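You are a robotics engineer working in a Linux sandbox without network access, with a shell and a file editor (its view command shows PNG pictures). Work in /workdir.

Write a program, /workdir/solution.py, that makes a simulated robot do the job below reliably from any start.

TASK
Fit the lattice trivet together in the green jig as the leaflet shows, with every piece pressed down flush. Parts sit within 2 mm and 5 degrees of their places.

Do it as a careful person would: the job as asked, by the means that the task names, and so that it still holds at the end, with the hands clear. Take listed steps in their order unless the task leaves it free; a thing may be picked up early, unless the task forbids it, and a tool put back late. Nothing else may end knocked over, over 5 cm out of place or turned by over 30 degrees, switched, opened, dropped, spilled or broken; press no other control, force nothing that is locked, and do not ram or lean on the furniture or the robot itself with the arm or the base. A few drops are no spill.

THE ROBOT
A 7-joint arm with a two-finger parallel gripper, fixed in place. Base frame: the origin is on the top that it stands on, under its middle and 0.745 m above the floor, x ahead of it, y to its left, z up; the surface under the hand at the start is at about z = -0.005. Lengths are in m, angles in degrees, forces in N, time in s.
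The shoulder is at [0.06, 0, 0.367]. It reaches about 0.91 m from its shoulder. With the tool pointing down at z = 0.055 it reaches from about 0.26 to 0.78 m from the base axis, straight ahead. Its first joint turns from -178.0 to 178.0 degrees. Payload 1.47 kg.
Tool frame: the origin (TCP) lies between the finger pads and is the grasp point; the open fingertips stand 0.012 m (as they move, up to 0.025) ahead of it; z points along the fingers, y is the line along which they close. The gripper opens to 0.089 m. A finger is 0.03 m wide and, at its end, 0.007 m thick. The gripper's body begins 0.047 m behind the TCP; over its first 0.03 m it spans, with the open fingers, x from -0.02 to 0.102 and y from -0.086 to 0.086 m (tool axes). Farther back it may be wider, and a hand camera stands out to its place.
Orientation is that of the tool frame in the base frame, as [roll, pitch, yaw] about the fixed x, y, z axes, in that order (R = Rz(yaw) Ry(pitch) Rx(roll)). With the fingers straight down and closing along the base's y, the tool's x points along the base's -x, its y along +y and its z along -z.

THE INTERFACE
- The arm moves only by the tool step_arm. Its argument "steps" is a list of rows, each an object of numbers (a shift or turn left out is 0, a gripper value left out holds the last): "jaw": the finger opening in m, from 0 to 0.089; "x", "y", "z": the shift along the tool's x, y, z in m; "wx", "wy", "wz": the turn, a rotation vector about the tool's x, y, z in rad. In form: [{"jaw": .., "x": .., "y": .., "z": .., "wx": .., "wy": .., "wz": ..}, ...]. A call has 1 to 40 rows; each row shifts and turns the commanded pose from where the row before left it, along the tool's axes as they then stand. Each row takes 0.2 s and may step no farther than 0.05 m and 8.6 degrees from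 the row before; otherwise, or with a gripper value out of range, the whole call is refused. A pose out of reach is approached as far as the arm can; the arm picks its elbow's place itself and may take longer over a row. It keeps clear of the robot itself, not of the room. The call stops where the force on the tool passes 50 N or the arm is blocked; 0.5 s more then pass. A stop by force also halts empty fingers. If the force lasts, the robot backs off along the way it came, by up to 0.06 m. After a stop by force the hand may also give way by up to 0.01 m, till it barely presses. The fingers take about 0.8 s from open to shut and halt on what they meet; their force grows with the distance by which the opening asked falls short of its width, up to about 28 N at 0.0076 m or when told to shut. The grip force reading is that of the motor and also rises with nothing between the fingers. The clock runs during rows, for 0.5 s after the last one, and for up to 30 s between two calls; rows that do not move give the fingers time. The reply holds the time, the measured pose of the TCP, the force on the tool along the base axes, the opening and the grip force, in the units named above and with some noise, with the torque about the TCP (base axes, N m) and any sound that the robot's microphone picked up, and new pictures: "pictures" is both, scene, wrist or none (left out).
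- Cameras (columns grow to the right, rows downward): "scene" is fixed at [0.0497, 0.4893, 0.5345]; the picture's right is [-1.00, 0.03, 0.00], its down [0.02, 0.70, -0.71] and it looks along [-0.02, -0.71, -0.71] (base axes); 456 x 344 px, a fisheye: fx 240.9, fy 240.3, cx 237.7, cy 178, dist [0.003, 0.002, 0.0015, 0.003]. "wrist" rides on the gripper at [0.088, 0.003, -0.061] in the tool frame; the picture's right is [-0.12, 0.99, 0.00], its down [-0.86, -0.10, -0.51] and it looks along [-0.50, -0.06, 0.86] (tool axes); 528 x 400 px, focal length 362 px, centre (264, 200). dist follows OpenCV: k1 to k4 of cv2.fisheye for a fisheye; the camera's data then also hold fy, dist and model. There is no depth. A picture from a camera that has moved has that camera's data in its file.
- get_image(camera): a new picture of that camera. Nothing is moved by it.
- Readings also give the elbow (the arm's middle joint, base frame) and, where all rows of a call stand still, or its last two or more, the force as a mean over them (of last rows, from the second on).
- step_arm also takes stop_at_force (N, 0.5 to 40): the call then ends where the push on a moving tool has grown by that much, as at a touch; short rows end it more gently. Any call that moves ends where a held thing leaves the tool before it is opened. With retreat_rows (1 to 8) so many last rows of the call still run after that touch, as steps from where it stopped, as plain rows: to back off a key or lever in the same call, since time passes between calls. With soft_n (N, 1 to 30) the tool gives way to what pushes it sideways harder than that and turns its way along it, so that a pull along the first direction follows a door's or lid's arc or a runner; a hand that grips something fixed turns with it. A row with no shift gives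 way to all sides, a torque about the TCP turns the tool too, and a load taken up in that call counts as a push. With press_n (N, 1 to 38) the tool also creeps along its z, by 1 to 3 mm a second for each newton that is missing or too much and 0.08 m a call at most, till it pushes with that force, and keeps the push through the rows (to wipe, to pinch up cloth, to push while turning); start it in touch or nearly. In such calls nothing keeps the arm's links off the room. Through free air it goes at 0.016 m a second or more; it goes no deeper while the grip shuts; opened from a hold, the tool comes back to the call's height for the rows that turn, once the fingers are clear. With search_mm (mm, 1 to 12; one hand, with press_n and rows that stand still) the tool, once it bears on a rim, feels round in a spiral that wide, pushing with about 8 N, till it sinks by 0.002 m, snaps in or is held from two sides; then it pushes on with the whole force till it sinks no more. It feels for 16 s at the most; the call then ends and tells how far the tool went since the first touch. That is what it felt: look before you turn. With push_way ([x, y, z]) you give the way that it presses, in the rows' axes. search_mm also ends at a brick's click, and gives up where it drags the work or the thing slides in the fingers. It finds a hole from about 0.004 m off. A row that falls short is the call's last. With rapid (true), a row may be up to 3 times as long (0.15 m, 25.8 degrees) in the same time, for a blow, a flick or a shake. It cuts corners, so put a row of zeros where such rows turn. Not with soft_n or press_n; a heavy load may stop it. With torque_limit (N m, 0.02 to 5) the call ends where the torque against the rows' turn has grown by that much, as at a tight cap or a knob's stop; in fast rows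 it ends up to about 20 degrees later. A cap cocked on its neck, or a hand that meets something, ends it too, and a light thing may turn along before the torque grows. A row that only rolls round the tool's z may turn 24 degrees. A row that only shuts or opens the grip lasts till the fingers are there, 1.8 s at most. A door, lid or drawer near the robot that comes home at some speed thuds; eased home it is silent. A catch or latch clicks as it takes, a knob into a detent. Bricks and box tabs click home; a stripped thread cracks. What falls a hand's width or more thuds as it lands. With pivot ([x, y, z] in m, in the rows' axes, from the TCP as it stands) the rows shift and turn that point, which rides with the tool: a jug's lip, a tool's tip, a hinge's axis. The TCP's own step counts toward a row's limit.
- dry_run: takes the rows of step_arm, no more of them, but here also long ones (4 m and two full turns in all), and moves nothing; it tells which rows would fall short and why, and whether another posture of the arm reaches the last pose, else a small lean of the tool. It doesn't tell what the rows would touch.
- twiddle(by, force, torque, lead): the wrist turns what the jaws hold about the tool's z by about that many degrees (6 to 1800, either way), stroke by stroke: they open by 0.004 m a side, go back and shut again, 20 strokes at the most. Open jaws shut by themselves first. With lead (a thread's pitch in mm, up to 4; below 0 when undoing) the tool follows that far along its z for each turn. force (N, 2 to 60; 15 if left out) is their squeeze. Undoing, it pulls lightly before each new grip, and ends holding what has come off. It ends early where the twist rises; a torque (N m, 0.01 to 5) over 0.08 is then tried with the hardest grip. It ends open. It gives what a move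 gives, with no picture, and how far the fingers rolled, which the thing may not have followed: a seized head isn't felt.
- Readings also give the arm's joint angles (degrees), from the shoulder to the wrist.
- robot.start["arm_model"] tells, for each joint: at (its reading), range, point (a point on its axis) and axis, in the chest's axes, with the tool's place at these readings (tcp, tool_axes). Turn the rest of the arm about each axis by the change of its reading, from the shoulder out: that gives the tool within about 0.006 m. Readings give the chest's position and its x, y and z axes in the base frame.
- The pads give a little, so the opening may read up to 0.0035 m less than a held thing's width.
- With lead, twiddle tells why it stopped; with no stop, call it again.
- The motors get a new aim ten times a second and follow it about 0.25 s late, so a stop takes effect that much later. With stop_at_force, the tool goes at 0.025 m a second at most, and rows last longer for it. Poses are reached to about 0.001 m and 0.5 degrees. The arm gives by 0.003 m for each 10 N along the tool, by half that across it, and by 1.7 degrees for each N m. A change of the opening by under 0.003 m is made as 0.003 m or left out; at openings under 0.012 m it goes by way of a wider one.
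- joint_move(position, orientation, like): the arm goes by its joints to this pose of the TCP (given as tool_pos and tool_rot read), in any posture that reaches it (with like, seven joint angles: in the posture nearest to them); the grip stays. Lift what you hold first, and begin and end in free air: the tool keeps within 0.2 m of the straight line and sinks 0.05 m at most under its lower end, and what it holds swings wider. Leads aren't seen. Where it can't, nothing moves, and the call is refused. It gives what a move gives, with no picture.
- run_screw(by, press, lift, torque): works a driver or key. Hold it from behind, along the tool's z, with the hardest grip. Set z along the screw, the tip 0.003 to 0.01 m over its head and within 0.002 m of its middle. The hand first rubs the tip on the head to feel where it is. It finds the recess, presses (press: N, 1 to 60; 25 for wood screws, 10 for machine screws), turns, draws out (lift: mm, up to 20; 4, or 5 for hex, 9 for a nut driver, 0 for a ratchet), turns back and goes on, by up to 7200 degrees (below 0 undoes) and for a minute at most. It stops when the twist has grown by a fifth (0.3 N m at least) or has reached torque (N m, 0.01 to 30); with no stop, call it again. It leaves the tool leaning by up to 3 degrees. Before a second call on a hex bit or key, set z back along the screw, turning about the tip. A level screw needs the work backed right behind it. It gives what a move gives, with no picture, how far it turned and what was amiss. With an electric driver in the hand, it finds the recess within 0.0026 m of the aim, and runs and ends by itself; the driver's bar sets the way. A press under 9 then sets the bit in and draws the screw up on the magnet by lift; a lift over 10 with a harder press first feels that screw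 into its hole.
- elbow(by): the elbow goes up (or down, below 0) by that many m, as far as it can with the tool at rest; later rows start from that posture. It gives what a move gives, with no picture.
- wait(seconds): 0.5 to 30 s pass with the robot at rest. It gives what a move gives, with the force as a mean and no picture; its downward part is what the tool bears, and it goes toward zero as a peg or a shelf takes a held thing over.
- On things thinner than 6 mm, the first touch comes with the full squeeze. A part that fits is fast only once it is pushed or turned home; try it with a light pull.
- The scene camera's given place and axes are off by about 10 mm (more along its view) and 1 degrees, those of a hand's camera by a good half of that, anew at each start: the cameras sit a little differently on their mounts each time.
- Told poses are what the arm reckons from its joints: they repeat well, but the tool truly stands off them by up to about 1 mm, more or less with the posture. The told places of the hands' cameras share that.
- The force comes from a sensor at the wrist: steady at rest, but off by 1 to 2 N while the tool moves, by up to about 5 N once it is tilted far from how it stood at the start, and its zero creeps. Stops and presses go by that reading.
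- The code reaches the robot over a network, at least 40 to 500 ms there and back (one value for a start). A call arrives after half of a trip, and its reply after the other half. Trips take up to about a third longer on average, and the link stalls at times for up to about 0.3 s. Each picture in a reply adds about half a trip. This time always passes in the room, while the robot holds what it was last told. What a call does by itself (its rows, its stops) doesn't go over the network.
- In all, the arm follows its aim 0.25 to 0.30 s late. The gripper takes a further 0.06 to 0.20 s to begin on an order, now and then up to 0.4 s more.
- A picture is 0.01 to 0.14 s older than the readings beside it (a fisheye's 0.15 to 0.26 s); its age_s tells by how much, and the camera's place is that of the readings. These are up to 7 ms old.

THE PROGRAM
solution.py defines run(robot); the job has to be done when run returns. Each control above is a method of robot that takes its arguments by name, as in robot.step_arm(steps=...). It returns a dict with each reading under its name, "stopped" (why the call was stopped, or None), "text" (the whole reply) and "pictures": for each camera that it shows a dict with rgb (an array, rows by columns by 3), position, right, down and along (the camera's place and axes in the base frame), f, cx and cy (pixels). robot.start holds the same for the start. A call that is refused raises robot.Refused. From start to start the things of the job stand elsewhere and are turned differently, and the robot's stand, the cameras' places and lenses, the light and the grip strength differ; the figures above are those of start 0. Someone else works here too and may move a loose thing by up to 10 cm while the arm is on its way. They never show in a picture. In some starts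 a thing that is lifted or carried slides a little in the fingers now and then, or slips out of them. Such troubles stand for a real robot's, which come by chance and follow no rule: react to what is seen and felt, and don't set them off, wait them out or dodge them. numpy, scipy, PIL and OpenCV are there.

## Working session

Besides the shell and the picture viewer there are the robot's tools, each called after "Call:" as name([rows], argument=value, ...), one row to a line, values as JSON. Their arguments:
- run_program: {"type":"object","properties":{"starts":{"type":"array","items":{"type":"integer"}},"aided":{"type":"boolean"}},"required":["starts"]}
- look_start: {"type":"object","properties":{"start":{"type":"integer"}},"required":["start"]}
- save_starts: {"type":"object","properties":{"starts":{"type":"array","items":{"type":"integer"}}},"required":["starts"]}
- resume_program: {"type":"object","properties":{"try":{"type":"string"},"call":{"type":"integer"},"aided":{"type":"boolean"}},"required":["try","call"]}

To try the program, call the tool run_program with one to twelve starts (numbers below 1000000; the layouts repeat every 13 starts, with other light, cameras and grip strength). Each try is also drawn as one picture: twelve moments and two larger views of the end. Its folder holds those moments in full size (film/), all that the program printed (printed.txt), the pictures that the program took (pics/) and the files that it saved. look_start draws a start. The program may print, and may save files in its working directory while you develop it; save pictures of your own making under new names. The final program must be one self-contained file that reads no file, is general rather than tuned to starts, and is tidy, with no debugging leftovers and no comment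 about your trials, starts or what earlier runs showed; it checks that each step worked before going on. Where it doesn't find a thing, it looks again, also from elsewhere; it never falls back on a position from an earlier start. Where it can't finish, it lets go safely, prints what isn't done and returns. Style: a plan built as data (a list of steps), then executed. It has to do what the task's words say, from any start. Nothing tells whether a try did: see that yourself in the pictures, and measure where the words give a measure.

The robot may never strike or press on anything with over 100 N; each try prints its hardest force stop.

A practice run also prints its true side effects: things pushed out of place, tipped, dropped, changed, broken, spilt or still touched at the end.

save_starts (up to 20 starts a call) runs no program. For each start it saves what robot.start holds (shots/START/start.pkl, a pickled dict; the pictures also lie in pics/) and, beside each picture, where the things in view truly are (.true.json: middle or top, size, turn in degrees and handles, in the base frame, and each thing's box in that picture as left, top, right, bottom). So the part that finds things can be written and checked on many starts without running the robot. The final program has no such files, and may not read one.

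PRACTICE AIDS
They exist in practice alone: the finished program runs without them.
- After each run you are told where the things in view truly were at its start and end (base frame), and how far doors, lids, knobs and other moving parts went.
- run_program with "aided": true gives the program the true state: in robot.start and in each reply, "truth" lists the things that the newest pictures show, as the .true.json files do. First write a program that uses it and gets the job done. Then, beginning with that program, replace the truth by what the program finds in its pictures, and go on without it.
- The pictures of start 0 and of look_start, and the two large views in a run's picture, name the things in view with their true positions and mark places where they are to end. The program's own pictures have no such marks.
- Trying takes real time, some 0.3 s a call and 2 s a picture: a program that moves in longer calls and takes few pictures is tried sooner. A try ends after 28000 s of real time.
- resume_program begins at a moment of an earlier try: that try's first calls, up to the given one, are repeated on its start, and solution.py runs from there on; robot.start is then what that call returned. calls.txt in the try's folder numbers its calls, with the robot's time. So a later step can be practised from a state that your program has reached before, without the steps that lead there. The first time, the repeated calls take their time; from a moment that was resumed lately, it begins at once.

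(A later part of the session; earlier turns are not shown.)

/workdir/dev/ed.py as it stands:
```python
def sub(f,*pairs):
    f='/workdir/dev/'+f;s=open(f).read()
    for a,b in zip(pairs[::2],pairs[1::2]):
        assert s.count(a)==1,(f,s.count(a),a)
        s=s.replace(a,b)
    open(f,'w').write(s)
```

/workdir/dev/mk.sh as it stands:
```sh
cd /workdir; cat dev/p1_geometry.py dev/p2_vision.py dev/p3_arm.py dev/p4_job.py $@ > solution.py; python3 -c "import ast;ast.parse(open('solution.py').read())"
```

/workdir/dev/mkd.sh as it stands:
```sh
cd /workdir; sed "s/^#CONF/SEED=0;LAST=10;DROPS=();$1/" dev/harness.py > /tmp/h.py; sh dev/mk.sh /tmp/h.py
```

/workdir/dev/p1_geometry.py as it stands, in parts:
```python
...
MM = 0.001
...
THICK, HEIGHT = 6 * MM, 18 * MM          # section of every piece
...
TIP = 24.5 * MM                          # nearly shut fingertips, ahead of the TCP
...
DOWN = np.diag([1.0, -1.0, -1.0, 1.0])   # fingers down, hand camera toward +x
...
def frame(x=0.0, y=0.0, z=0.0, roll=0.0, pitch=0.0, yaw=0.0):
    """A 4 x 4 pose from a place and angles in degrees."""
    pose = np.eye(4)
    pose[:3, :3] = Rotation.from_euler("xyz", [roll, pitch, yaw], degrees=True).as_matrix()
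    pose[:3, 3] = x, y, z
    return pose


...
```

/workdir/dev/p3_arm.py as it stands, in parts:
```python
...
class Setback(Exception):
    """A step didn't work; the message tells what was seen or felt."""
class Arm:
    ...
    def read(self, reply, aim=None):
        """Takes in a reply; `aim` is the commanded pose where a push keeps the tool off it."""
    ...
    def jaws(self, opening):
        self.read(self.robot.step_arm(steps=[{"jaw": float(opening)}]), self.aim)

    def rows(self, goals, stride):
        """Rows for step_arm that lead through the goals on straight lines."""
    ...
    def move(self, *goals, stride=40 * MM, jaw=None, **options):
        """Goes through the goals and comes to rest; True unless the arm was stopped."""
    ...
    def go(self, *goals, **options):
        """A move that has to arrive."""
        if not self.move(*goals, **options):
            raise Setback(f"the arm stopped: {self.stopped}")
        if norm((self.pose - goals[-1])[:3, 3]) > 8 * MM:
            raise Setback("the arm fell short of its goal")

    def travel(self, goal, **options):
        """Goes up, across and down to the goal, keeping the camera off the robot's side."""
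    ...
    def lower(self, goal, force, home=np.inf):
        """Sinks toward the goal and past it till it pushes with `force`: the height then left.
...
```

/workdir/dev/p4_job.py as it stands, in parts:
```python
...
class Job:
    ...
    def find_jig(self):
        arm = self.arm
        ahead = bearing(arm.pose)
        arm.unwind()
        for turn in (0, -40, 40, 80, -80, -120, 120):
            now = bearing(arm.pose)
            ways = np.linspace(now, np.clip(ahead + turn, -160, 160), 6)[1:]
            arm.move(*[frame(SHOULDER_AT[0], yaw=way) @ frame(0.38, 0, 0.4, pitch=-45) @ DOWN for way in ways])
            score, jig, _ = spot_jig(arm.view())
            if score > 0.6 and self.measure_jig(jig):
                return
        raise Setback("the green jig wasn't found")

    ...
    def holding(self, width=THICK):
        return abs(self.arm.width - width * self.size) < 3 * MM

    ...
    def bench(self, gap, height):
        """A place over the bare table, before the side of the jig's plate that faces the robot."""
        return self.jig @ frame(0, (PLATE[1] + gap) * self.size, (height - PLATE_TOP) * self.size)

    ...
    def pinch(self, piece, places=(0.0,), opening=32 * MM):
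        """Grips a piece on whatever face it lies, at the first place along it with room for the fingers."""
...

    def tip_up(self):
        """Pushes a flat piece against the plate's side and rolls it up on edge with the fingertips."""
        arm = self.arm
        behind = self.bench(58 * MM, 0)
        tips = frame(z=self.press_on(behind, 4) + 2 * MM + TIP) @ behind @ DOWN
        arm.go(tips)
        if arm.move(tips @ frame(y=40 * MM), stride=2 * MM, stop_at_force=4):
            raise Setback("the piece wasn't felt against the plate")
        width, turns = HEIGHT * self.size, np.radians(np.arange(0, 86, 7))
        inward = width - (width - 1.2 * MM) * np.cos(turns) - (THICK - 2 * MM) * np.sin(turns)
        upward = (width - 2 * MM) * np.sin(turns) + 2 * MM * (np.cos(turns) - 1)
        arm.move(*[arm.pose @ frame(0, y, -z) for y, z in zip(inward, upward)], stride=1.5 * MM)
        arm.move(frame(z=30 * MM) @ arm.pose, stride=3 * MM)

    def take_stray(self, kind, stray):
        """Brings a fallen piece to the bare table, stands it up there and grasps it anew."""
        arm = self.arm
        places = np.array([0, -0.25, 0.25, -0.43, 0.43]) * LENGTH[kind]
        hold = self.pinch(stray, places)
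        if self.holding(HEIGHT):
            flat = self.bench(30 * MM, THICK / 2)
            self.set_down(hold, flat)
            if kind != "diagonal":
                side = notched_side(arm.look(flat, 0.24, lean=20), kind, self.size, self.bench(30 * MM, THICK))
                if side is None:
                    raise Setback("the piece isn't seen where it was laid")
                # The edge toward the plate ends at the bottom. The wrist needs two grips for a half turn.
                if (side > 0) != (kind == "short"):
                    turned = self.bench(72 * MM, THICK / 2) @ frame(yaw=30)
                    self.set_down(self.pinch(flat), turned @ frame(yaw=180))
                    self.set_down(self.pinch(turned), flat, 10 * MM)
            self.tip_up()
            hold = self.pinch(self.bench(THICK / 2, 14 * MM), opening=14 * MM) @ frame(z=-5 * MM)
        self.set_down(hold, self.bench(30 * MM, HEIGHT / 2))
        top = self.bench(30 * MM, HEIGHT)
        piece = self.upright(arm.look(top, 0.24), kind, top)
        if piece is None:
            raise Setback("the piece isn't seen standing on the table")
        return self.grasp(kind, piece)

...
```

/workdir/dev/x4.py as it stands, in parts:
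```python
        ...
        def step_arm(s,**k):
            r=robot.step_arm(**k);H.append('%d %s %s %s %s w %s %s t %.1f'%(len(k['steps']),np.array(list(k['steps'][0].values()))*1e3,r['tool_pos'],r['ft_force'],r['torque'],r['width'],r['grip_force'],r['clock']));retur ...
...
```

```bash
cd /workdir && cat dev/harness.py; cat dev/x5.py; cat dev/ed.py; cat dev/lib.py; cat dev/show.py
```

```text
# ======== development harness ========
import sys,pickle,time,traceback
_run=run
#CONF
NM={'short':'short trivet strip','long':'long trivet strip','diagonal':'pale diagonal'}
class Spy:
    def __init__(s,r): s.r=r;s.start=r.start;s.Refused=r.Refused;s.last=r.start;s.truth=r.start.get('truth');s.n=0;s.clock=0;s.drop=None
    def __getattr__(s,n):
        def f(**k):
            cut=False
            if n=='step_arm' and s.drop is not None and sys._getframe(3).f_code.co_name=='travel' and sys._getframe(4).f_code.co_name=='insert':
                st=[dict(x) for x in k['steps']];i=int(s.drop*(len(st)-1));st[i]['jaw']=0.02;k['steps']=st[:i+3];print('   INJECT',s.drop,'call',s.n);s.drop=None;cut=True
            r=getattr(s.r,n)(**k);s.n+=1
            if cut: r['stopped']='injected drop'
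            if 'clock' in r: s.clock=r['clock'];s.last=r
            if r.get('truth') is not None and n=='get_image': s.truth=r['truth']
            for l in r['text'].split('\n'):
                if any(w in l for w in ('sound','heard','click','thud','short','stopped')): print('   !!',s.n,l[:110])
            return r
        return f
def run(robot):
    real=sys.stdout;sys.stdout=open('out.txt','w',buffering=1);np.set_printoptions(suppress=True,precision=2,linewidth=200)
    spy=Spy(robot);LOG=[];J=[]
    def hook(cls,name,after):
        g=getattr(cls,name,None)
        if g is None: return
        def f(self,*a,**k):
            r=g(self,*a,**k);after(self,r,*a,**k);return r
        setattr(cls,name,f)
    def tr(kind,pose):
        L=[t for t in spy.truth or [] if t['name']==NM[kind.split()[-1]]]
        if not L: return ''
        t=min(L,key=lambda t:norm(t['centre']-pose[:3,3]))
        return 'TRUE %s yaw %.0f tilt %s'%((apply(inv(pose),t['centre'])*1e3+[0,0,9*J[0].size]).round(1),wrap(t['yaw']-heading(pose),180),t.get('tilt'))
    def onview(arm,v):
        v.n=len(LOG);d=dict(v.__dict__);d['rgb']=d['rgb'].astype(np.uint8);LOG.append((d,spy.truth,spy.n))
        print(' view',v.n,'call',spy.n,'t',spy.clock,arm.joints)
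    hook(Arm,'view',onview)
    hook(Job,'__init__',lambda s,r,*a:J.append(s))
    hook(Job,'measure',lambda s,r,v,kind,*a,**k:print('  measure',sys._getframe(2).f_code.co_name,kind,r[1].values,'sup %.2f ends %.2f n %d'%(r[1].support,r[1].ends,r[1].count),tr(kind,r[0])))
    hook(Job,'sight_seat',lambda s,r,v,step,*a:print('  seat',(inv(s.seat(step))@r)[:3,3]*1e3,'%.2f'%heading(inv(s.seat(step))@r)))
    hook(Job,'grasp',lambda s,r,*a,**k:print('  hold',r[:3,3]*1e3,angles(r),'w',s.arm.width,spy.last['grip_force'],'call',spy.n))
    hook(Job,'measure_jig',lambda s,r,*a:print('  jig',r,None if s.jig is None else (s.jig[:3,3]*1e3,heading(s.jig)),s.size,s.arm.mount_error[:3,3]*1e3,angles(s.arm.mount_error)))
    hook(Arm,'lower',lambda s,r,goal,f,*a,**k:print('  lower',sys._getframe(2).f_code.co_name,f,'left %.1f'%(r*1e3),'off',frame(yaw=heading(goal))[:2,:2].T@(s.pose-goal)[:2,3]*1e3,'F',frame(yaw=heading(goal))[:3,:3].T@s.force,'T',frame(yaw=heading(goal))[:3,:3].T@spy.last['torque'],'call',spy.n))
    hook(Arm,'press',lambda s,r,f:print('  pressF',f,s.force))
    hook(Job,'pinch',lambda s,r,*a,**k:print('  pinch',r[:3,3]*1e3,angles(r),'w',s.arm.width,'call',spy.n))
    hook(Job,'tip_up',lambda s,r:print('  tipped call',spy.n))
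    EXTRA=[]
    def onstray(s,r,kind):
        EXTRA.append(dict(kind=kind,area=s.before[0],before=[v.n for v in s.before[1]],after=list(range(len(LOG)-len(SURVEY),len(LOG))),colour=s.colour[kind],done=len(s.done)))
        print('  stray',None if r is None else ((inv(s.jig)@r)[:3,3]*1e3,angles(inv(s.jig)@r),tr(kind,r@frame(z=9*MM*s.size))))
    hook(Job,'find_stray',onstray)
    hook(Job,'press_on',lambda s,r,spot,f,*a:print('  press',f,'%.1f'%(r*1e3),'call',spy.n))
    global calibrate,spot_jig,notched_side
    n0=notched_side
    def notched_side(*a):
        r=n0(*a);print('  side',r);return r
    c0,s0=calibrate,spot_jig
    def calibrate(*a):
        r=c0(*a);print('  cal',r[0][:3,3]*1e3,'%.4f sup %.2f'%(r[1],r[3]),r[2][:3,3]*1e3);return r
    def spot_jig(*a):
        r=s0(*a);print('  spot %.2f'%r[0],r[1][:3,3]*1e3);return r
    g=Job.carry_out
    rng=np.random.default_rng(int(robot.start['pictures']['wrist']['rgb'].sum())+SEED)
    def co(s,step):
        k=len(s.done)
        if k>=LAST: return
        print('=====',step.name,'call',spy.n);u=rng.random();spy.drop=u if k in DROPS else None;return g(s,step)
    Job.carry_out=co
    try: _run(spy)
    except Exception: traceback.print_exc(file=sys.stdout)
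    j=J[0]
    if j.jig is not None:
        for s in make_plan(): print('END',s.name,tr(s.kind,j.seat(s)))
    print('cpu',time.process_time())
    pickle.dump(dict(log=LOG,extra=EXTRA,jig=j.jig,size=j.size,error=j.arm.mount_error),open('log.pkl','wb'))
    sys.stdout=real
    print(''.join(l for l in open('out.txt') if l[0] not in ' =Ec'))


def run(robot):
    np.set_printoptions(suppress=True,precision=1,linewidth=200)
    robot.start['pictures']=robot.get_image(camera='wrist')['pictures']
    job=Job(robot);arm=job.arm;job.jig=frame(.36705,.40454,.0103,yaw=87.4178);job.size=.95757
    B=job.bench(0,0)
    def truth():
        r=robot.get_image(camera='wrist');t=min((x for x in r['truth'] if 'short trivet' in x['name']),key=lambda x:x['centre'][1]);return apply(inv(B),t['centre'])*1e3,t['tilt']
    arm.move(frame(z=.03)@arm.pose)
    for side,lean,gap,pre in VAR:
        if side=='y': R=frame(roll=-lean)@DOWN;corner=frame(0,-.005,-TIP)
        else: R=frame(roll=-lean)@frame(yaw=-90)@DOWN;corner=frame(-FINGER,0,-TIP)
        g=job.bench(.055,0)@R@corner
        arm.travel(frame(z=.008)@g,jaw=0);h=arm.lower(g,2);g=frame(z=h+gap*MM)@g
        arm.go(frame(z=.003)@g);arm.go(g)
        d=B[:3,1]
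        arm.move(frame(*-d*.045)@g,stride=2*MM,stop_at_force=5)
        p0=arm.pose;w=HEIGHT*job.size;turns=np.radians(np.arange(0,86,7))
        inward=w-(w-pre*MM)*np.cos(turns)-(THICK-3*MM)*np.sin(turns)
        upward=w*np.sin(turns)+3*MM*(np.cos(turns)-1)-2*MM*np.sin(turns)**2
        F=[]
        for k,(y,z) in enumerate(zip(inward,upward)):
            q=frame(*-d*y+[0,0,z])@p0;arm.read(robot.step_arm(steps=arm.rows([q],1.5*MM)),q);F.append('%.0f/%.0f'%(d@arm.force,arm.force[2]))
        arm.move(frame(z=30*MM)@arm.pose,stride=3*MM)
        c,t=truth();print(side,lean,gap,pre,'h %.1f y %.1f'%(h*1e3,(inv(B)@p0@inv(corner))[1,3]*1e3),' '.join(F),c,t)
        if abs(t-90)>45:
            top=job.bench(THICK/2,13*MM)@frame(z=TIP)@DOWN
            arm.travel(frame(z=.02)@top,jaw=.014);arm.go(top,stride=.004);arm.jaws(0);print('   w',arm.width)
            arm.go(frame(z=.003)@top,job.bench(.02,.003)@frame(roll=-28)@frame(z=.013+TIP)@DOWN,stride=.006);arm.jaws(.012);arm.move(arm.pose@frame(z=-.04),stride=.004)
VAR=[('y',0,0.5,3),('y',15,0.7,3),('x',0,1,3),('x',15,1,3),('y',25,1.5,3),('x',0,2,3),('x',15,2,4)]
def sub(f,*pairs):
    f='/workdir/dev/'+f;s=open(f).read()
    for a,b in zip(pairs[::2],pairs[1::2]):
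        assert s.count(a)==1,(f,s.count(a),a)
        s=s.replace(a,b)
    open(f,'w').write(s)
for f in ('p1_geometry','p2_vision','p3_arm','p4_job'): exec(open(f'/workdir/dev/{f}.py').read())
import pickle,sys,glob,time
np.set_printoptions(suppress=True,precision=2,linewidth=200)
NM={'short':'short trivet strip','long':'long trivet strip','diagonal':'pale diagonal'}
def load(run):
    D=pickle.load(open(f'/workdir/runs/{run}/log.pkl','rb'));V=[]
    for d,t,n in D['log']:
        v=View.__new__(View);v.__dict__.update(d);v.rgb=v.rgb.astype(np.float32);v.truth=t;v.call=n;V.append(v)
    j=Job.__new__(Job);j.jig=D['jig'];j.size=D['size'];j.done=[];j.extra=D.get('extra')
    return j,V
def draw(v,items=(),sc=2,crop=None,gamma=0.8):
    im=(np.clip(v.rgb/255,0,1)**gamma*255).astype(np.uint8)[...,::-1]
    im=cv2.resize(im,None,fx=sc,fy=sc,interpolation=cv2.INTER_CUBIC)
    for P,c in items:
        for p in (v.project(P) if P.shape[1]==3 else P): cv2.circle(im,tuple(np.round((p+.5)*sc-.5).astype(int).tolist()),1,c,-1)
    if crop: x,y,w,h=[int(k*sc) for k in crop];im=im[y:y+h,x:x+w]
    return np.ascontiguousarray(im)
def mont(ims,cols,out='/tmp/m.png',labels=None):
    h=max(i.shape[0] for i in ims);w=max(i.shape[1] for i in ims);M=np.zeros((-(-len(ims)//cols)*h,cols*w,3),np.uint8)
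    for k,i in enumerate(ims):
        y,x=k//cols*h,k%cols*w;M[y:y+i.shape[0],x:x+i.shape[1]]=i
        if labels: cv2.putText(M,str(labels[k]),(x+3,y+14),0,0.5,(255,0,255),1)
    cv2.imwrite(out,M)
exec(open('/workdir/dev/lib.py').read())
cols,sc=int(sys.argv[1]),float(sys.argv[2]);ims=[];lab=[]
for a in sys.argv[3:]:
    r,ks=a.split(':');j,V=load(r)
    for k in ks.split(','): ims.append(draw(V[int(k)],sc=sc));lab.append(r+':'+k)
mont(ims,cols,labels=lab)
```

```bash
cd /workdir && python3 - <<'E'
s=open('dev/x5.py').read()
i=s.index('VAR=[')
s=s[:i]+"VAR=[('y',0,0.5,3),('y',0,0.5,3),('y',0,0,3),('y',0,1,3),('y',0,0.5,2),('y',0,0.5,4.5),('y',0,-0.5,3),('y',0,1.5,3),('y',0,0.5,6),('y',0,1,4.5)]\n"
s=s.replace("""        for k,(y,z) in enumerate(zip(inward,upward)):
            q=frame(*-d*y+[0,0,z])@p0;arm.read(robot.step_arm(steps=arm.rows([q],1.5*MM)),q);F.append('%.0f/%.0f'%(d@arm.force,arm.force[2]))
""","""        for k,(y,z) in enumerate(zip(inward,upward)):
            q=frame(*-d*y+[0,0,z])@p0;arm.read(robot.step_arm(steps=arm.rows([q],1.5*MM)),q);F.append('%.0f'%(d@arm.force))
""")
open('dev/x5.py','w').write(s)
E
sh dev/mk.sh dev/x5.py
```

```text
(no output)
```

Call:
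resume_program(try="020_start4", call=121, aided=true)

```text
start 4: the program crashed; ended at 480 s after 179 calls; force stops 0; side effects: none; picture: runs/025_start4/film.png
truly, at the start (base frame, m): short trivet strip middle [0.163, 0.613, 0.017], turned -76.0 degrees; long trivet strip middle [0.406, 0.678, 0.017], turned 77.0 degrees; short trivet strip middle [0.205, 0.623, 0.017], turned -76.0 degrees; long trivet strip middle [0.448, 0.668, 0.017], turned 77.0 degrees; short trivet strip middle [0.247, 0.633, 0.017], turned -76.0 degrees; long trivet strip middle [0.49, 0.658, 0.017], turned 77.0 degrees; pale diagonal middle [0.188, 0.207, 0.017], turned 76.0 degrees; pale diagonal middle [0.23, 0.197, 0.017], turned 76.0 degrees; pale diagonal middle [0.272, 0.187, 0.017], turned 76.0 degrees; pale diagonal middle [0.314, 0.177, 0.017], turned 76.0 degrees; leaflet middle [0.576, 0.354, 0.122], turned -96.0 degrees; diagonal holder middle [0.251, 0.192, 0.007], turned -104.0 degrees; short strip holder middle [0.205, 0.623, 0.007], turned -76.0 degrees; long strip holder middle [0.448, 0.668, 0.007], turned -103.0 degrees
truly, at the end (base frame, m): 
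y 0 0.5 3 h 0.1 y 20.1 5 4 4 5 4 4 -0 0 -0 -0 0 -0 -0 [ 9.8 11.7  3.2] 90
y 0 0.5 3 h -0.0 y 19.9 5 4 5 5 5 5 5 5 5 5 3 2 1 [11.2  3.7  9.2] 0
   w 0.0059
y 0 0 3 h -0.1 y 20.0 4 4 4 5 5 5 6 6 6 6 6 3 2 [10.2  3.7  9.2] 0
   w 0.0059
y 0 1 3 h 0.2 y 19.8 5 5 5 5 5 5 4 4 5 4 3 1 -0 [11.2  3.7  9.2] 180
   w 0.0059
y 0 0.5 2 h -0.1 y 19.8 4 4 4 4 3 4 4 5 4 4 3 2 0 [10.2  3.7  9.2] 180
   w 0.0056
Traceback (most recent call last):
  File "solution.py", line 977, in run
    c,t=truth();print(side,lean,gap,pre,'h %.1f y %.1f'%(h*1e3,(inv(B)@p0@inv(corner))[1,3]*1e3),' '.join(F),c,t)
        ~~~~~^^
  File "solution.py", line 960, in truth
    r=robot.get_image(camera='wrist');t=min((x for x in r['truth'] if 'short trivet' in x['name']),key=lambda x:x['centre'][1]);return apply(inv(B),t['centre'])*1e3,t['tilt']
                                        ~~~^^^^^^^^^^^^^^^^^^^^^^^^^^^^^^^^^^^^^^^^^^^^^^^^^^^^^^^^^^^^^^^^^^^^^^^^^^^^^^^^^^^^
ValueError: min() iterable argument is empty
```

View /workdir/runs/025_start4/film.png

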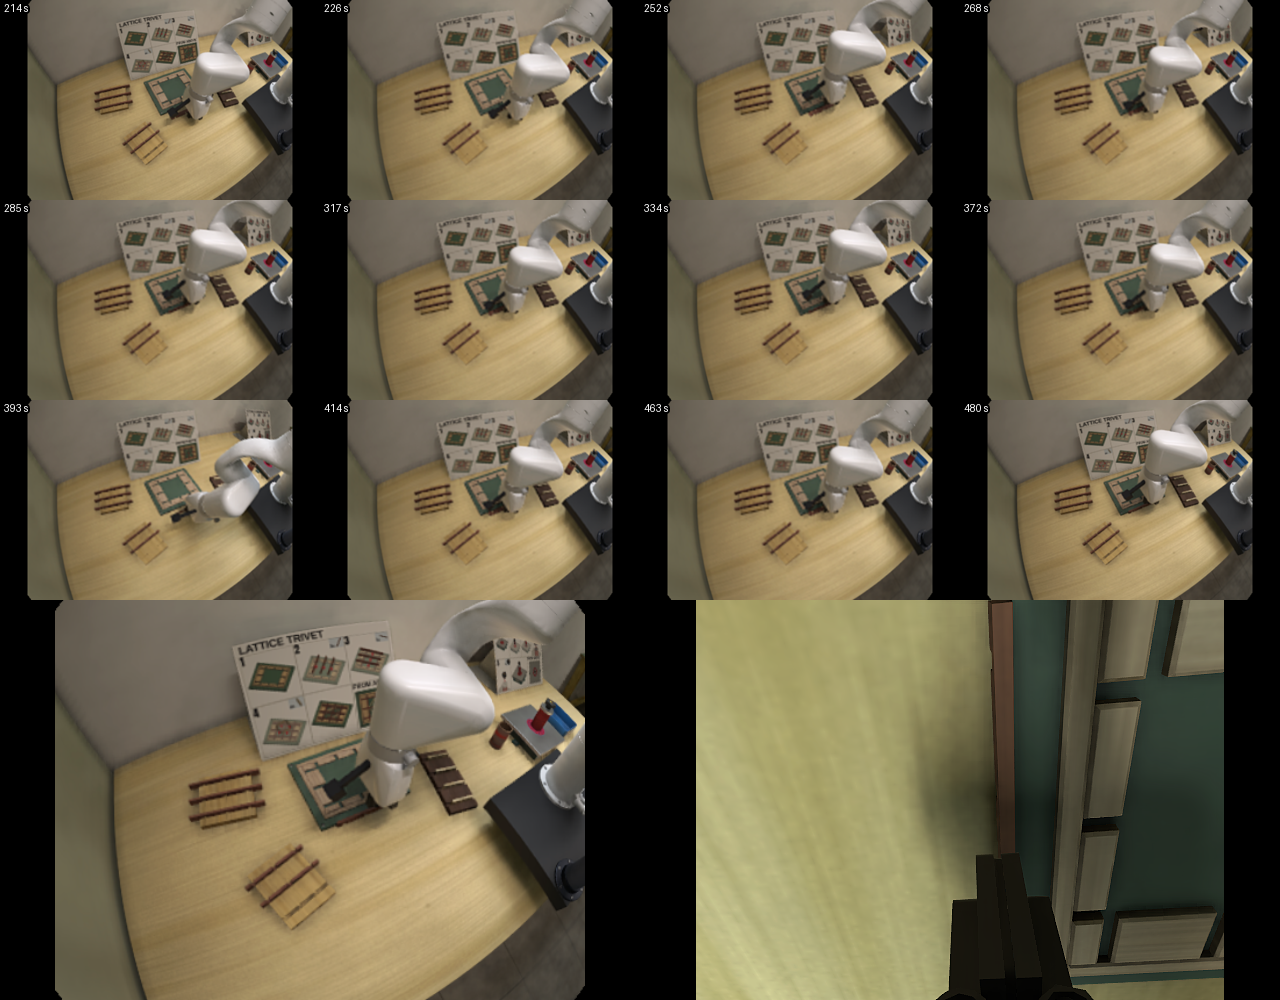

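```bash
cd /workdir && python3 - <<'E'
exec(open('/workdir/dev/ed.py').read())
s=open('dev/p4_job.py').read()
a=s.index("    def tip_up(self):");b=s.index("    def take_stray")
new='''    def tip_up(self):
        """Pushes a flat piece against the plate's side, rolls it up on edge there and grips it."""
        arm = self.arm
        width, turns = HEIGHT * self.size, np.radians(np.arange(0, 86, 3.5))
        inward = width - (width - 3.5 * MM) * np.cos(turns) - (THICK - 3 * MM) * np.sin(turns)
        upward = (width - 2 * MM * np.sin(turns)) * np.sin(turns) + 3 * MM * (np.cos(turns) - 1)
        for _ in range(3):
            tips = self.bench(58 * MM, 0) @ frame(z=TIP) @ DOWN
            arm.travel(frame(z=30 * MM) @ tips, jaw=0)
            arm.go(frame(z=4 * MM) @ tips, stride=6 * MM)
            tips = frame(z=arm.lower(tips, 2) + 0.3 * MM) @ tips
            arm.go(frame(z=3 * MM) @ tips)
            arm.go(tips)
            if arm.move(tips @ frame(y=42 * MM), stride=2 * MM, stop_at_force=5):
                break
            arm.move(*[arm.pose @ frame(0, y, -z) for y, z in zip(inward, upward)], stride=2 * MM)
            arm.move(frame(z=30 * MM) @ arm.pose, stride=3 * MM)
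            hold = self.pinch(self.bench(THICK / 2, 14 * MM), opening=14 * MM)
            if self.holding():
                return hold @ frame(z=-5 * MM)
        raise Setback("the piece couldn't be stood on edge")

'''
open('dev/p4_job.py','w').write(s[:a]+new+s[b:])
sub('p4_job.py','''                arm.jaws(0)
                if not self.holding() and not self.holding(HEIGHT):
                    raise Setback(f"the fingers shut to {arm.width / MM:.1f} mm")
                return''','''                arm.jaws(0)
                return''','''        arm = self.arm
        goal = place @ inv(hold)
''','''        arm = self.arm
        if not self.holding() and not self.holding(HEIGHT):
            raise Setback(f"the fingers shut to {arm.width / MM:.1f} mm")
        goal = place @ inv(hold)
''')
E
sh dev/mkd.sh "pass"
```

```text
(no output)
```

Call:
run_program(starts=[1,2,3,4,5,6,7,9,11], aided=true)

```text
start 1: the program ran to its end; ended at 878 s after 548 calls; force stops 0; side effects: none; picture: runs/026_start1/film.png
truly, at the start (base frame, m): short trivet strip middle [0.649, -0.16, 0.012], turned 166.0 degrees; long trivet strip middle [0.742, -0.436, 0.012], turned -33.0 degrees; short trivet strip middle [0.638, -0.204, 0.012], turned 166.0 degrees; long trivet strip middle [0.717, -0.474, 0.012], turned -33.0 degrees; short trivet strip middle [0.627, -0.249, 0.012], turned 166.0 degrees; long trivet strip middle [0.692, -0.513, 0.012], turned -33.0 degrees; pale diagonal middle [0.263, -0.15, 0.012], turned -10.0 degrees; pale diagonal middle [0.255, -0.195, 0.012], turned -10.0 degrees; pale diagonal middle [0.247, -0.24, 0.012], turned -10.0 degrees; pale diagonal middle [0.24, -0.286, 0.012], turned -10.0 degrees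; short strip holder middle [0.638, -0.204, 0.0], turned 166.0 degrees; diagonal holder middle [0.251, -0.218, 0.0], turned 170.0 degrees
truly, at the end (base frame, m): short trivet strip middle [0.388, -0.397, 0.014], turned 87.0 degrees; long trivet strip middle [0.441, -0.4, 0.014], turned -3.0 degrees; short trivet strip middle [0.441, -0.4, 0.014], turned 87.0 degrees; long trivet strip middle [0.438, -0.453, 0.014], turned -3.0 degrees; short trivet strip middle [0.494, -0.403, 0.014], turned 87.0 degrees; long trivet strip middle [0.444, -0.347, 0.014], turned -3.0 degrees; pale diagonal middle [0.466, -0.429, 0.014], turned 41.0 degrees; pale diagonal middle [0.469, -0.375, 0.014], turned -49.0 degrees; pale diagonal middle [0.413, -0.426, 0.014], turned -48.0 degrees; pale diagonal middle [0.416, -0.373, 0.014], turned 41.0 degrees; leaflet middle [0.354, -0.611, 0.116], turned 179.0 degrees; diagonal holder middle [0.251, -0.218, 0.0], turned 170.0 degrees; short strip holder middle [0.638, -0.204, 0.0], turned 166.0 degrees; long strip holder middle [0.726, -0.448, 0.0], turned 146.0 degrees
The trivet is fitted together and pressed flush.

start 2: the program ran to its end; ended at 1014 s after 591 calls; force stops 0; side effects: none; picture: runs/026_start2/film.png
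truly, at the start (base frame, m): short trivet strip middle [0.691, -0.203, 0.014], turned 180.0 degrees; long trivet strip middle [0.622, -0.462, 0.014], turned 21.0 degrees; short trivet strip middle [0.691, -0.249, 0.014], turned 180.0 degrees; long trivet strip middle [0.638, -0.504, 0.014], turned 21.0 degrees; short trivet strip middle [0.69, -0.294, 0.014], turned 180.0 degrees; long trivet strip middle [0.654, -0.547, 0.014], turned 21.0 degrees; pale diagonal middle [0.163, -0.265, 0.014], turned 21.0 degrees; pale diagonal middle [0.179, -0.308, 0.014], turned 21.0 degrees; pale diagonal middle [0.195, -0.351, 0.014], turned 21.0 degrees; pale diagonal middle [0.211, -0.394, 0.014], turned 21.0 degrees; diagonal holder middle [0.187, -0.33, 0.002], turned -159.0 degrees; leaflet middle [0.233, -0.612, 0.126], turned 172.0 degrees
truly, at the end (base frame, m): short trivet strip middle [0.375, -0.414, 0.016], turned 84.0 degrees; long trivet strip middle [0.428, -0.419, 0.016], turned -6.0 degrees; short trivet strip middle [0.427, -0.42, 0.016], turned 84.0 degrees; long trivet strip middle [0.422, -0.472, 0.016], turned -6.0 degrees; short trivet strip middle [0.48, -0.425, 0.016], turned 84.0 degrees; long trivet strip middle [0.433, -0.367, 0.016], turned -6.0 degrees; pale diagonal middle [0.451, -0.449, 0.016], turned -141.0 degrees; pale diagonal middle [0.457, -0.396, 0.016], turned 128.0 degrees; pale diagonal middle [0.398, -0.443, 0.016], turned 129.0 degrees; pale diagonal middle [0.404, -0.39, 0.016], turned -142.0 degrees; leaflet middle [0.233, -0.612, 0.126], turned 172.0 degrees; long strip holder middle [0.634, -0.474, 0.002], turned -174.0 degrees; diagonal holder middle [0.187, -0.33, 0.002], turned -159.0 degrees; short strip holder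 middle [0.691, -0.249, 0.002], turned 180.0 degrees
diagonal 3: the piece isn't where it was seen
The trivet is fitted together and pressed flush.

start 3: the program ran to its end; ended at 892 s after 539 calls; force stops 1, the hardest at 50 N; side effects: none; picture: runs/026_start3/film.png
truly, at the start (base frame, m): short trivet strip middle [0.6, -0.118, 0.018], turned 164.0 degrees; long trivet strip middle [0.678, -0.414, 0.018], turned 6.0 degrees; short trivet strip middle [0.588, -0.16, 0.018], turned 164.0 degrees; long trivet strip middle [0.683, -0.458, 0.018], turned 6.0 degrees; short trivet strip middle [0.576, -0.203, 0.018], turned 164.0 degrees; long trivet strip middle [0.688, -0.502, 0.018], turned 6.0 degrees; pale diagonal middle [0.254, -0.306, 0.018], turned -47.0 degrees; pale diagonal middle [0.222, -0.336, 0.018], turned -47.0 degrees; pale diagonal middle [0.19, -0.367, 0.018], turned -47.0 degrees; pale diagonal middle [0.158, -0.397, 0.018], turned -47.0 degrees; short strip holder middle [0.588, -0.16, 0.008], turned 164.0 degrees; diagonal holder middle [0.206, -0.351, 0.008], turned 133.0 degrees
truly, at the end (base frame, m): short trivet strip middle [0.459, -0.392, 0.02], turned 89.0 degrees; long trivet strip middle [0.459, -0.393, 0.02], turned -1.0 degrees; short trivet strip middle [0.408, -0.391, 0.02], turned 89.0 degrees; long trivet strip middle [0.458, -0.443, 0.02], turned -1.0 degrees; short trivet strip middle [0.51, -0.394, 0.02], turned 89.0 degrees; long trivet strip middle [0.46, -0.342, 0.02], turned -1.0 degrees; pale diagonal middle [0.484, -0.419, 0.02], turned 44.0 degrees; pale diagonal middle [0.485, -0.368, 0.02], turned -47.0 degrees; pale diagonal middle [0.433, -0.418, 0.02], turned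 -46.0 degrees; pale diagonal middle [0.434, -0.367, 0.02], turned 44.0 degrees; leaflet middle [0.334, -0.598, 0.127], turned -178.0 degrees; diagonal holder middle [0.206, -0.352, 0.008], turned 133.0 degrees; long strip holder middle [0.683, -0.427, 0.008], turned 176.0 degrees; short strip holder middle [0.588, -0.161, 0.008], turned 164.0 degrees; worn sleeve middle [0.024, -0.34, 0.037], turned -169.0 degrees
The trivet is fitted together and pressed flush.

start 4: the program ran to its end; ended at 568 s after 374 calls; force stops 0; side effects: none; picture: runs/026_start4/film.png
truly, at the start (base frame, m): short trivet strip middle [0.163, 0.613, 0.017], turned -76.0 degrees; long trivet strip middle [0.406, 0.678, 0.017], turned 77.0 degrees; short trivet strip middle [0.205, 0.623, 0.017], turned -76.0 degrees; long trivet strip middle [0.448, 0.668, 0.017], turned 77.0 degrees; short trivet strip middle [0.247, 0.633, 0.017], turned -76.0 degrees; long trivet strip middle [0.49, 0.658, 0.017], turned 77.0 degrees; pale diagonal middle [0.188, 0.207, 0.017], turned 76.0 degrees; pale diagonal middle [0.23, 0.197, 0.017], turned 76.0 degrees; pale diagonal middle [0.272, 0.187, 0.017], turned 76.0 degrees; pale diagonal middle [0.314, 0.177, 0.017], turned 76.0 degrees; leaflet middle [0.576, 0.354, 0.122], turned -96.0 degrees; diagonal holder middle [0.251, 0.192, 0.007], turned -104.0 degrees; short strip holder middle [0.205, 0.623, 0.007], turned -76.0 degrees; long strip holder middle [0.448, 0.668, 0.007], turned -103.0 degrees
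truly, at the end (base frame, m): short trivet strip middle [0.365, 0.355, 0.019], turned 177.0 degrees; long trivet strip middle [0.368, 0.404, 0.019], turned 87.0 degrees; short trivet strip middle [0.368, 0.404, 0.019], turned 177.0 degrees; long trivet strip middle [0.418, 0.402, 0.019], turned 87.0 degrees; short trivet strip middle [0.37, 0.454, 0.019], turned 177.0 degrees; long trivet strip middle [0.318, 0.407, 0.019], turned 87.0 degrees; pale diagonal middle [0.188, 0.207, 0.017], turned 76.0 degrees; pale diagonal middle [0.23, 0.197, 0.017], turned 76.0 degrees; pale diagonal middle [0.272, 0.187, 0.017], turned 76.0 degrees; pale diagonal middle [0.314, 0.177, 0.017], turned 76.0 degrees
diagonal 1: the arm fell short of its goal
diagonal 1: the arm fell short of its goal
diagonal 1: the arm fell short of its goal
diagonal 1: the arm fell short of its goal
diagonal 1: the arm fell short of its goal
diagonal 1: the arm fell short of its goal
diagonal 1: the arm fell short of its goal
diagonal 1: the arm fell short of its goal
Stopped: diagonal 1 couldn't be fitted. Not done: diagonal 1, diagonal 2, diagonal 3, diagonal 4.

start 5: the program ran to its end; ended at 715 s after 533 calls; force stops 0; side effects: none; picture: runs/026_start5/film.png
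truly, at the start (base frame, m): short trivet strip middle [0.602, -0.087, 0.014], turned -157.0 degrees; long trivet strip middle [0.729, -0.269, 0.014], turned 3.0 degrees; short trivet strip middle [0.608, -0.132, 0.014], turned -157.0 degrees; long trivet strip middle [0.732, -0.311, 0.014], turned 3.0 degrees; short trivet strip middle [0.635, -0.165, 0.014], turned -157.0 degrees; long trivet strip middle [0.734, -0.354, 0.014], turned 3.0 degrees; pale diagonal middle [0.247, -0.259, 0.014], turned -4.0 degrees; pale diagonal middle [0.244, -0.302, 0.014], turned -4.0 degrees; pale diagonal middle [0.241, -0.344, 0.014], turned -4.0 degrees; short strip holder middle [0.618, -0.126, 0.003], turned -157.0 degrees
truly, at the end (base frame, m): short trivet strip middle [0.449, -0.334, 0.015], turned 96.0 degrees; long trivet strip middle [0.498, -0.329, 0.015], turned 6.0 degrees; short trivet strip middle [0.499, -0.329, 0.015], turned 96.0 degrees; long trivet strip middle [0.504, -0.378, 0.015], turned 6.0 degrees; short trivet strip middle [0.547, -0.323, 0.015], turned 96.0 degrees; long trivet strip middle [0.493, -0.28, 0.015], turned 6.0 degrees; pale diagonal middle [0.526, -0.351, 0.015], turned 51.0 degrees; pale diagonal middle [0.52, -0.302, 0.015], turned -39.0 degrees; pale diagonal middle [0.477, -0.357, 0.015], turned -38.0 degrees; pale diagonal middle [0.471, -0.308, 0.015], turned 51.0 degrees; leaflet middle [0.426, -0.55, 0.126], turned -177.0 degrees; short strip holder middle [0.619, -0.126, 0.003], turned -156.0 degrees; long strip holder middle [0.732, -0.312, 0.003], turned -176.0 degrees; diagonal holder middle [0.243, -0.324, 0.003], turned 176.0 degrees
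The trivet is fitted together and pressed flush.

start 6: the program ran to its end; ended at 729 s after 557 calls; force stops 2, the hardest at 50 N; side effects: none; picture: runs/026_start6/film.png
truly, at the start (base frame, m): short trivet strip middle [0.594, -0.237, 0.012], turned -161.0 degrees; long trivet strip middle [0.656, -0.481, 0.012], turned -9.0 degrees; short trivet strip middle [0.609, -0.282, 0.012], turned -161.0 degrees; long trivet strip middle [0.648, -0.528, 0.012], turned -9.0 degrees; short trivet strip middle [0.625, -0.327, 0.012], turned -161.0 degrees; long trivet strip middle [0.64, -0.575, 0.012], turned -9.0 degrees; pale diagonal middle [0.188, -0.278, 0.012], turned 171.0 degrees; pale diagonal middle [0.182, -0.325, 0.012], turned -8.0 degrees; pale diagonal middle [0.176, -0.372, 0.012], turned -8.0 degrees; pale diagonal middle [0.169, -0.419, 0.012], turned -8.0 degrees; short strip holder middle [0.609, -0.282, 0.0], turned -161.0 degrees
truly, at the end (base frame, m): short trivet strip middle [0.313, -0.376, 0.014], turned 84.0 degrees; long trivet strip middle [0.367, -0.382, 0.014], turned -6.0 degrees; short trivet strip middle [0.367, -0.382, 0.014], turned 84.0 degrees; long trivet strip middle [0.361, -0.437, 0.014], turned -6.0 degrees; short trivet strip middle [0.422, -0.389, 0.014], turned 84.0 degrees; long trivet strip middle [0.373, -0.328, 0.014], turned -6.0 degrees; pale diagonal middle [0.392, -0.413, 0.014], turned -141.0 degrees; pale diagonal middle [0.398, -0.358, 0.014], turned -52.0 degrees; pale diagonal middle [0.337, -0.407, 0.014], turned -51.0 degrees; pale diagonal middle [0.343, -0.352, 0.014], turned 39.0 degrees; leaflet middle [0.234, -0.571, 0.118], turned 172.0 degrees; diagonal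 holder middle [0.179, -0.349, 0.0], turned 172.0 degrees; short strip holder middle [0.609, -0.282, 0.0], turned -161.0 degrees; long strip holder middle [0.651, -0.497, 0.0], turned 163.0 degrees; worn sleeve middle [-0.031, -0.275, 0.027], turned 141.0 degrees
The trivet is fitted together and pressed flush.

start 7: the program ran to its end; ended at 605 s after 299 calls; force stops 0; side effects: none; picture: runs/026_start7/film.png
truly, at the start (base frame, m): short trivet strip middle [0.572, 0.397, 0.011], turned -171.0 degrees; long trivet strip middle [0.816, 0.203, 0.011], turned 14.0 degrees; short trivet strip middle [0.578, 0.355, 0.011], turned -171.0 degrees; long trivet strip middle [0.826, 0.163, 0.011], turned 14.0 degrees; short trivet strip middle [0.584, 0.314, 0.011], turned -171.0 degrees; long trivet strip middle [0.837, 0.122, 0.011], turned 14.0 degrees; pale diagonal middle [0.318, 0.121, 0.011], turned 36.0 degrees; pale diagonal middle [0.342, 0.087, 0.011], turned 36.0 degrees; pale diagonal middle [0.367, 0.053, 0.011], turned 36.0 degrees; pale diagonal middle [0.391, 0.019, 0.011], turned 36.0 degrees; diagonal holder middle [0.355, 0.07, 0.001], turned -144.0 degrees; worn sleeve middle [0.248, -0.13, 0.03], turned -167.0 degrees; short strip holder middle [0.578, 0.355, 0.001], turned -171.0 degrees
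truly, at the end (base frame, m): short trivet strip middle [0.572, 0.397, 0.011], turned -171.0 degrees; long trivet strip middle [0.816, 0.203, 0.011], turned 14.0 degrees; short trivet strip middle [0.555, 0.148, -0.004], turned -139.0 degrees; long trivet strip middle [0.826, 0.163, 0.011], turned 14.0 degrees; short trivet strip middle [0.581, 0.037, 0.013], turned 130.0 degrees; long trivet strip middle [0.837, 0.122, 0.011], turned 14.0 degrees; pale diagonal middle [0.318, 0.121, 0.011], turned 36.0 degrees; pale diagonal middle [0.342, 0.087, 0.011], turned 36.0 degrees; pale diagonal middle [0.367, 0.053, 0.011], turned 36.0 degrees; pale diagonal middle [0.391, 0.019, 0.011], turned 36.0 degrees; short strip holder middle [0.578, 0.355, 0.001], turned -171.0 degrees; long strip holder middle [0.826, 0.163, 0.001], turned -166.0 degrees; diagonal holder middle [0.355, 0.07, 0.001], turned -144.0 degrees; leaflet middle [0.7, -0.143, 0.118], turned -144.0 degrees
short strip 2: the arm stopped: stopped in row 15: the held thing left the tool; the commanded pose is now the measured one
short strip 2: the fingers shut to 0.0 mm
short strip 2: there is no room for the fingers beside it
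short strip 2: there is no room for the fingers beside it
short strip 2: there is no room for the fingers beside it
short strip 2: there is no room for the fingers beside it
short strip 2: there is no room for the fingers beside it
short strip 2: there is no room for the fingers beside it
Stopped: short strip 2 couldn't be fitted. Not done: short strip 2, short strip 3, long strip 1, long strip 2, long strip 3, diagonal 1, diagonal 2, diagonal 3, diagonal 4.

start 9: the program ran to its end; ended at 692 s after 521 calls; force stops 0; side effects: none; picture: runs/026_start9/film.png
truly, at the start (base frame, m): short trivet strip middle [0.694, -0.119, 0.014], turned 168.0 degrees; long trivet strip middle [0.699, -0.373, 0.014], turned -9.0 degrees; short trivet strip middle [0.685, -0.161, 0.014], turned 168.0 degrees; long trivet strip middle [0.692, -0.415, 0.014], turned -9.0 degrees; short trivet strip middle [0.67, -0.202, 0.014], turned 168.0 degrees; long trivet strip middle [0.685, -0.458, 0.014], turned -9.0 degrees; pale diagonal middle [0.247, -0.228, 0.014], turned -38.0 degrees; diagonal holder middle [0.208, -0.279, 0.004], turned 142.0 degrees
truly, at the end (base frame, m): short trivet strip middle [0.457, -0.372, 0.016], turned 90.0 degrees; long trivet strip middle [0.457, -0.372, 0.016], turned 0.0 degrees; short trivet strip middle [0.507, -0.372, 0.016], turned 90.0 degrees; long trivet strip middle [0.457, -0.421, 0.016], turned 0.0 degrees; short trivet strip middle [0.408, -0.372, 0.016], turned 90.0 degrees; long trivet strip middle [0.457, -0.322, 0.016], turned 0.0 degrees; pale diagonal middle [0.482, -0.396, 0.016], turned 45.0 degrees; pale diagonal middle [0.482, -0.347, 0.016], turned -45.0 degrees; pale diagonal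 middle [0.432, -0.397, 0.016], turned -44.0 degrees; pale diagonal middle [0.432, -0.347, 0.016], turned -135.0 degrees; leaflet middle [0.35, -0.591, 0.123], turned 180.0 degrees; long strip holder middle [0.692, -0.415, 0.004], turned 171.0 degrees; diagonal holder middle [0.208, -0.279, 0.004], turned 142.0 degrees; short strip holder middle [0.685, -0.161, 0.004], turned 168.0 degrees
The trivet is fitted together and pressed flush.

start 11: the program ran to its end; ended at 828 s after 533 calls; force stops 0; side effects: none; picture: runs/026_start11/film.png
truly, at the start (base frame, m): short trivet strip middle [0.69, -0.039, 0.015], turned 161.0 degrees; long trivet strip middle [0.732, -0.312, 0.015], turned 20.0 degrees; short trivet strip middle [0.675, -0.083, 0.015], turned 161.0 degrees; long trivet strip middle [0.748, -0.355, 0.015], turned 20.0 degrees; short trivet strip middle [0.652, -0.123, 0.015], turned 162.0 degrees; long trivet strip middle [0.764, -0.398, 0.015], turned 20.0 degrees; pale diagonal middle [0.263, -0.281, 0.015], turned 7.0 degrees; pale diagonal middle [0.269, -0.326, 0.015], turned 7.0 degrees; pale diagonal middle [0.275, -0.372, 0.015], turned 7.0 degrees; pale diagonal middle [0.28, -0.418, 0.015], turned 7.0 degrees; diagonal holder middle [0.272, -0.349, 0.004], turned -173.0 degrees; leaflet middle [0.469, -0.549, 0.123], turned -173.0 degrees; worn sleeve middle [0.059, -0.304, 0.032], turned -169.0 degrees
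truly, at the end (base frame, m): short trivet strip middle [0.552, -0.316, 0.017], turned 96.0 degrees; long trivet strip middle [0.499, -0.322, 0.017], turned 6.0 degrees; short trivet strip middle [0.499, -0.322, 0.017], turned 96.0 degrees; long trivet strip middle [0.505, -0.375, 0.017], turned 7.0 degrees; short trivet strip middle [0.446, -0.328, 0.017], turned 96.0 degrees; long trivet strip middle [0.493, -0.269, 0.017], turned 6.0 degrees; pale diagonal middle [0.528, -0.345, 0.017], turned 51.0 degrees; pale diagonal middle [0.523, -0.292, 0.017], turned -39.0 degrees; pale diagonal middle [0.475, -0.351, 0.017], turned -38.0 degrees; pale diagonal middle [0.469, -0.298, 0.017], turned 51.0 degrees; leaflet middle [0.469, -0.549, 0.123], turned -173.0 degrees; diagonal holder middle [0.272, -0.349, 0.004], turned -173.0 degrees; long strip holder middle [0.741, -0.326, 0.004], turned -171.0 degrees; short strip holder middle [0.675, -0.083, 0.004], turned 161.0 degrees; worn sleeve middle [0.059, -0.304, 0.032], turned -169.0 degrees
The trivet is fitted together and pressed flush.
```

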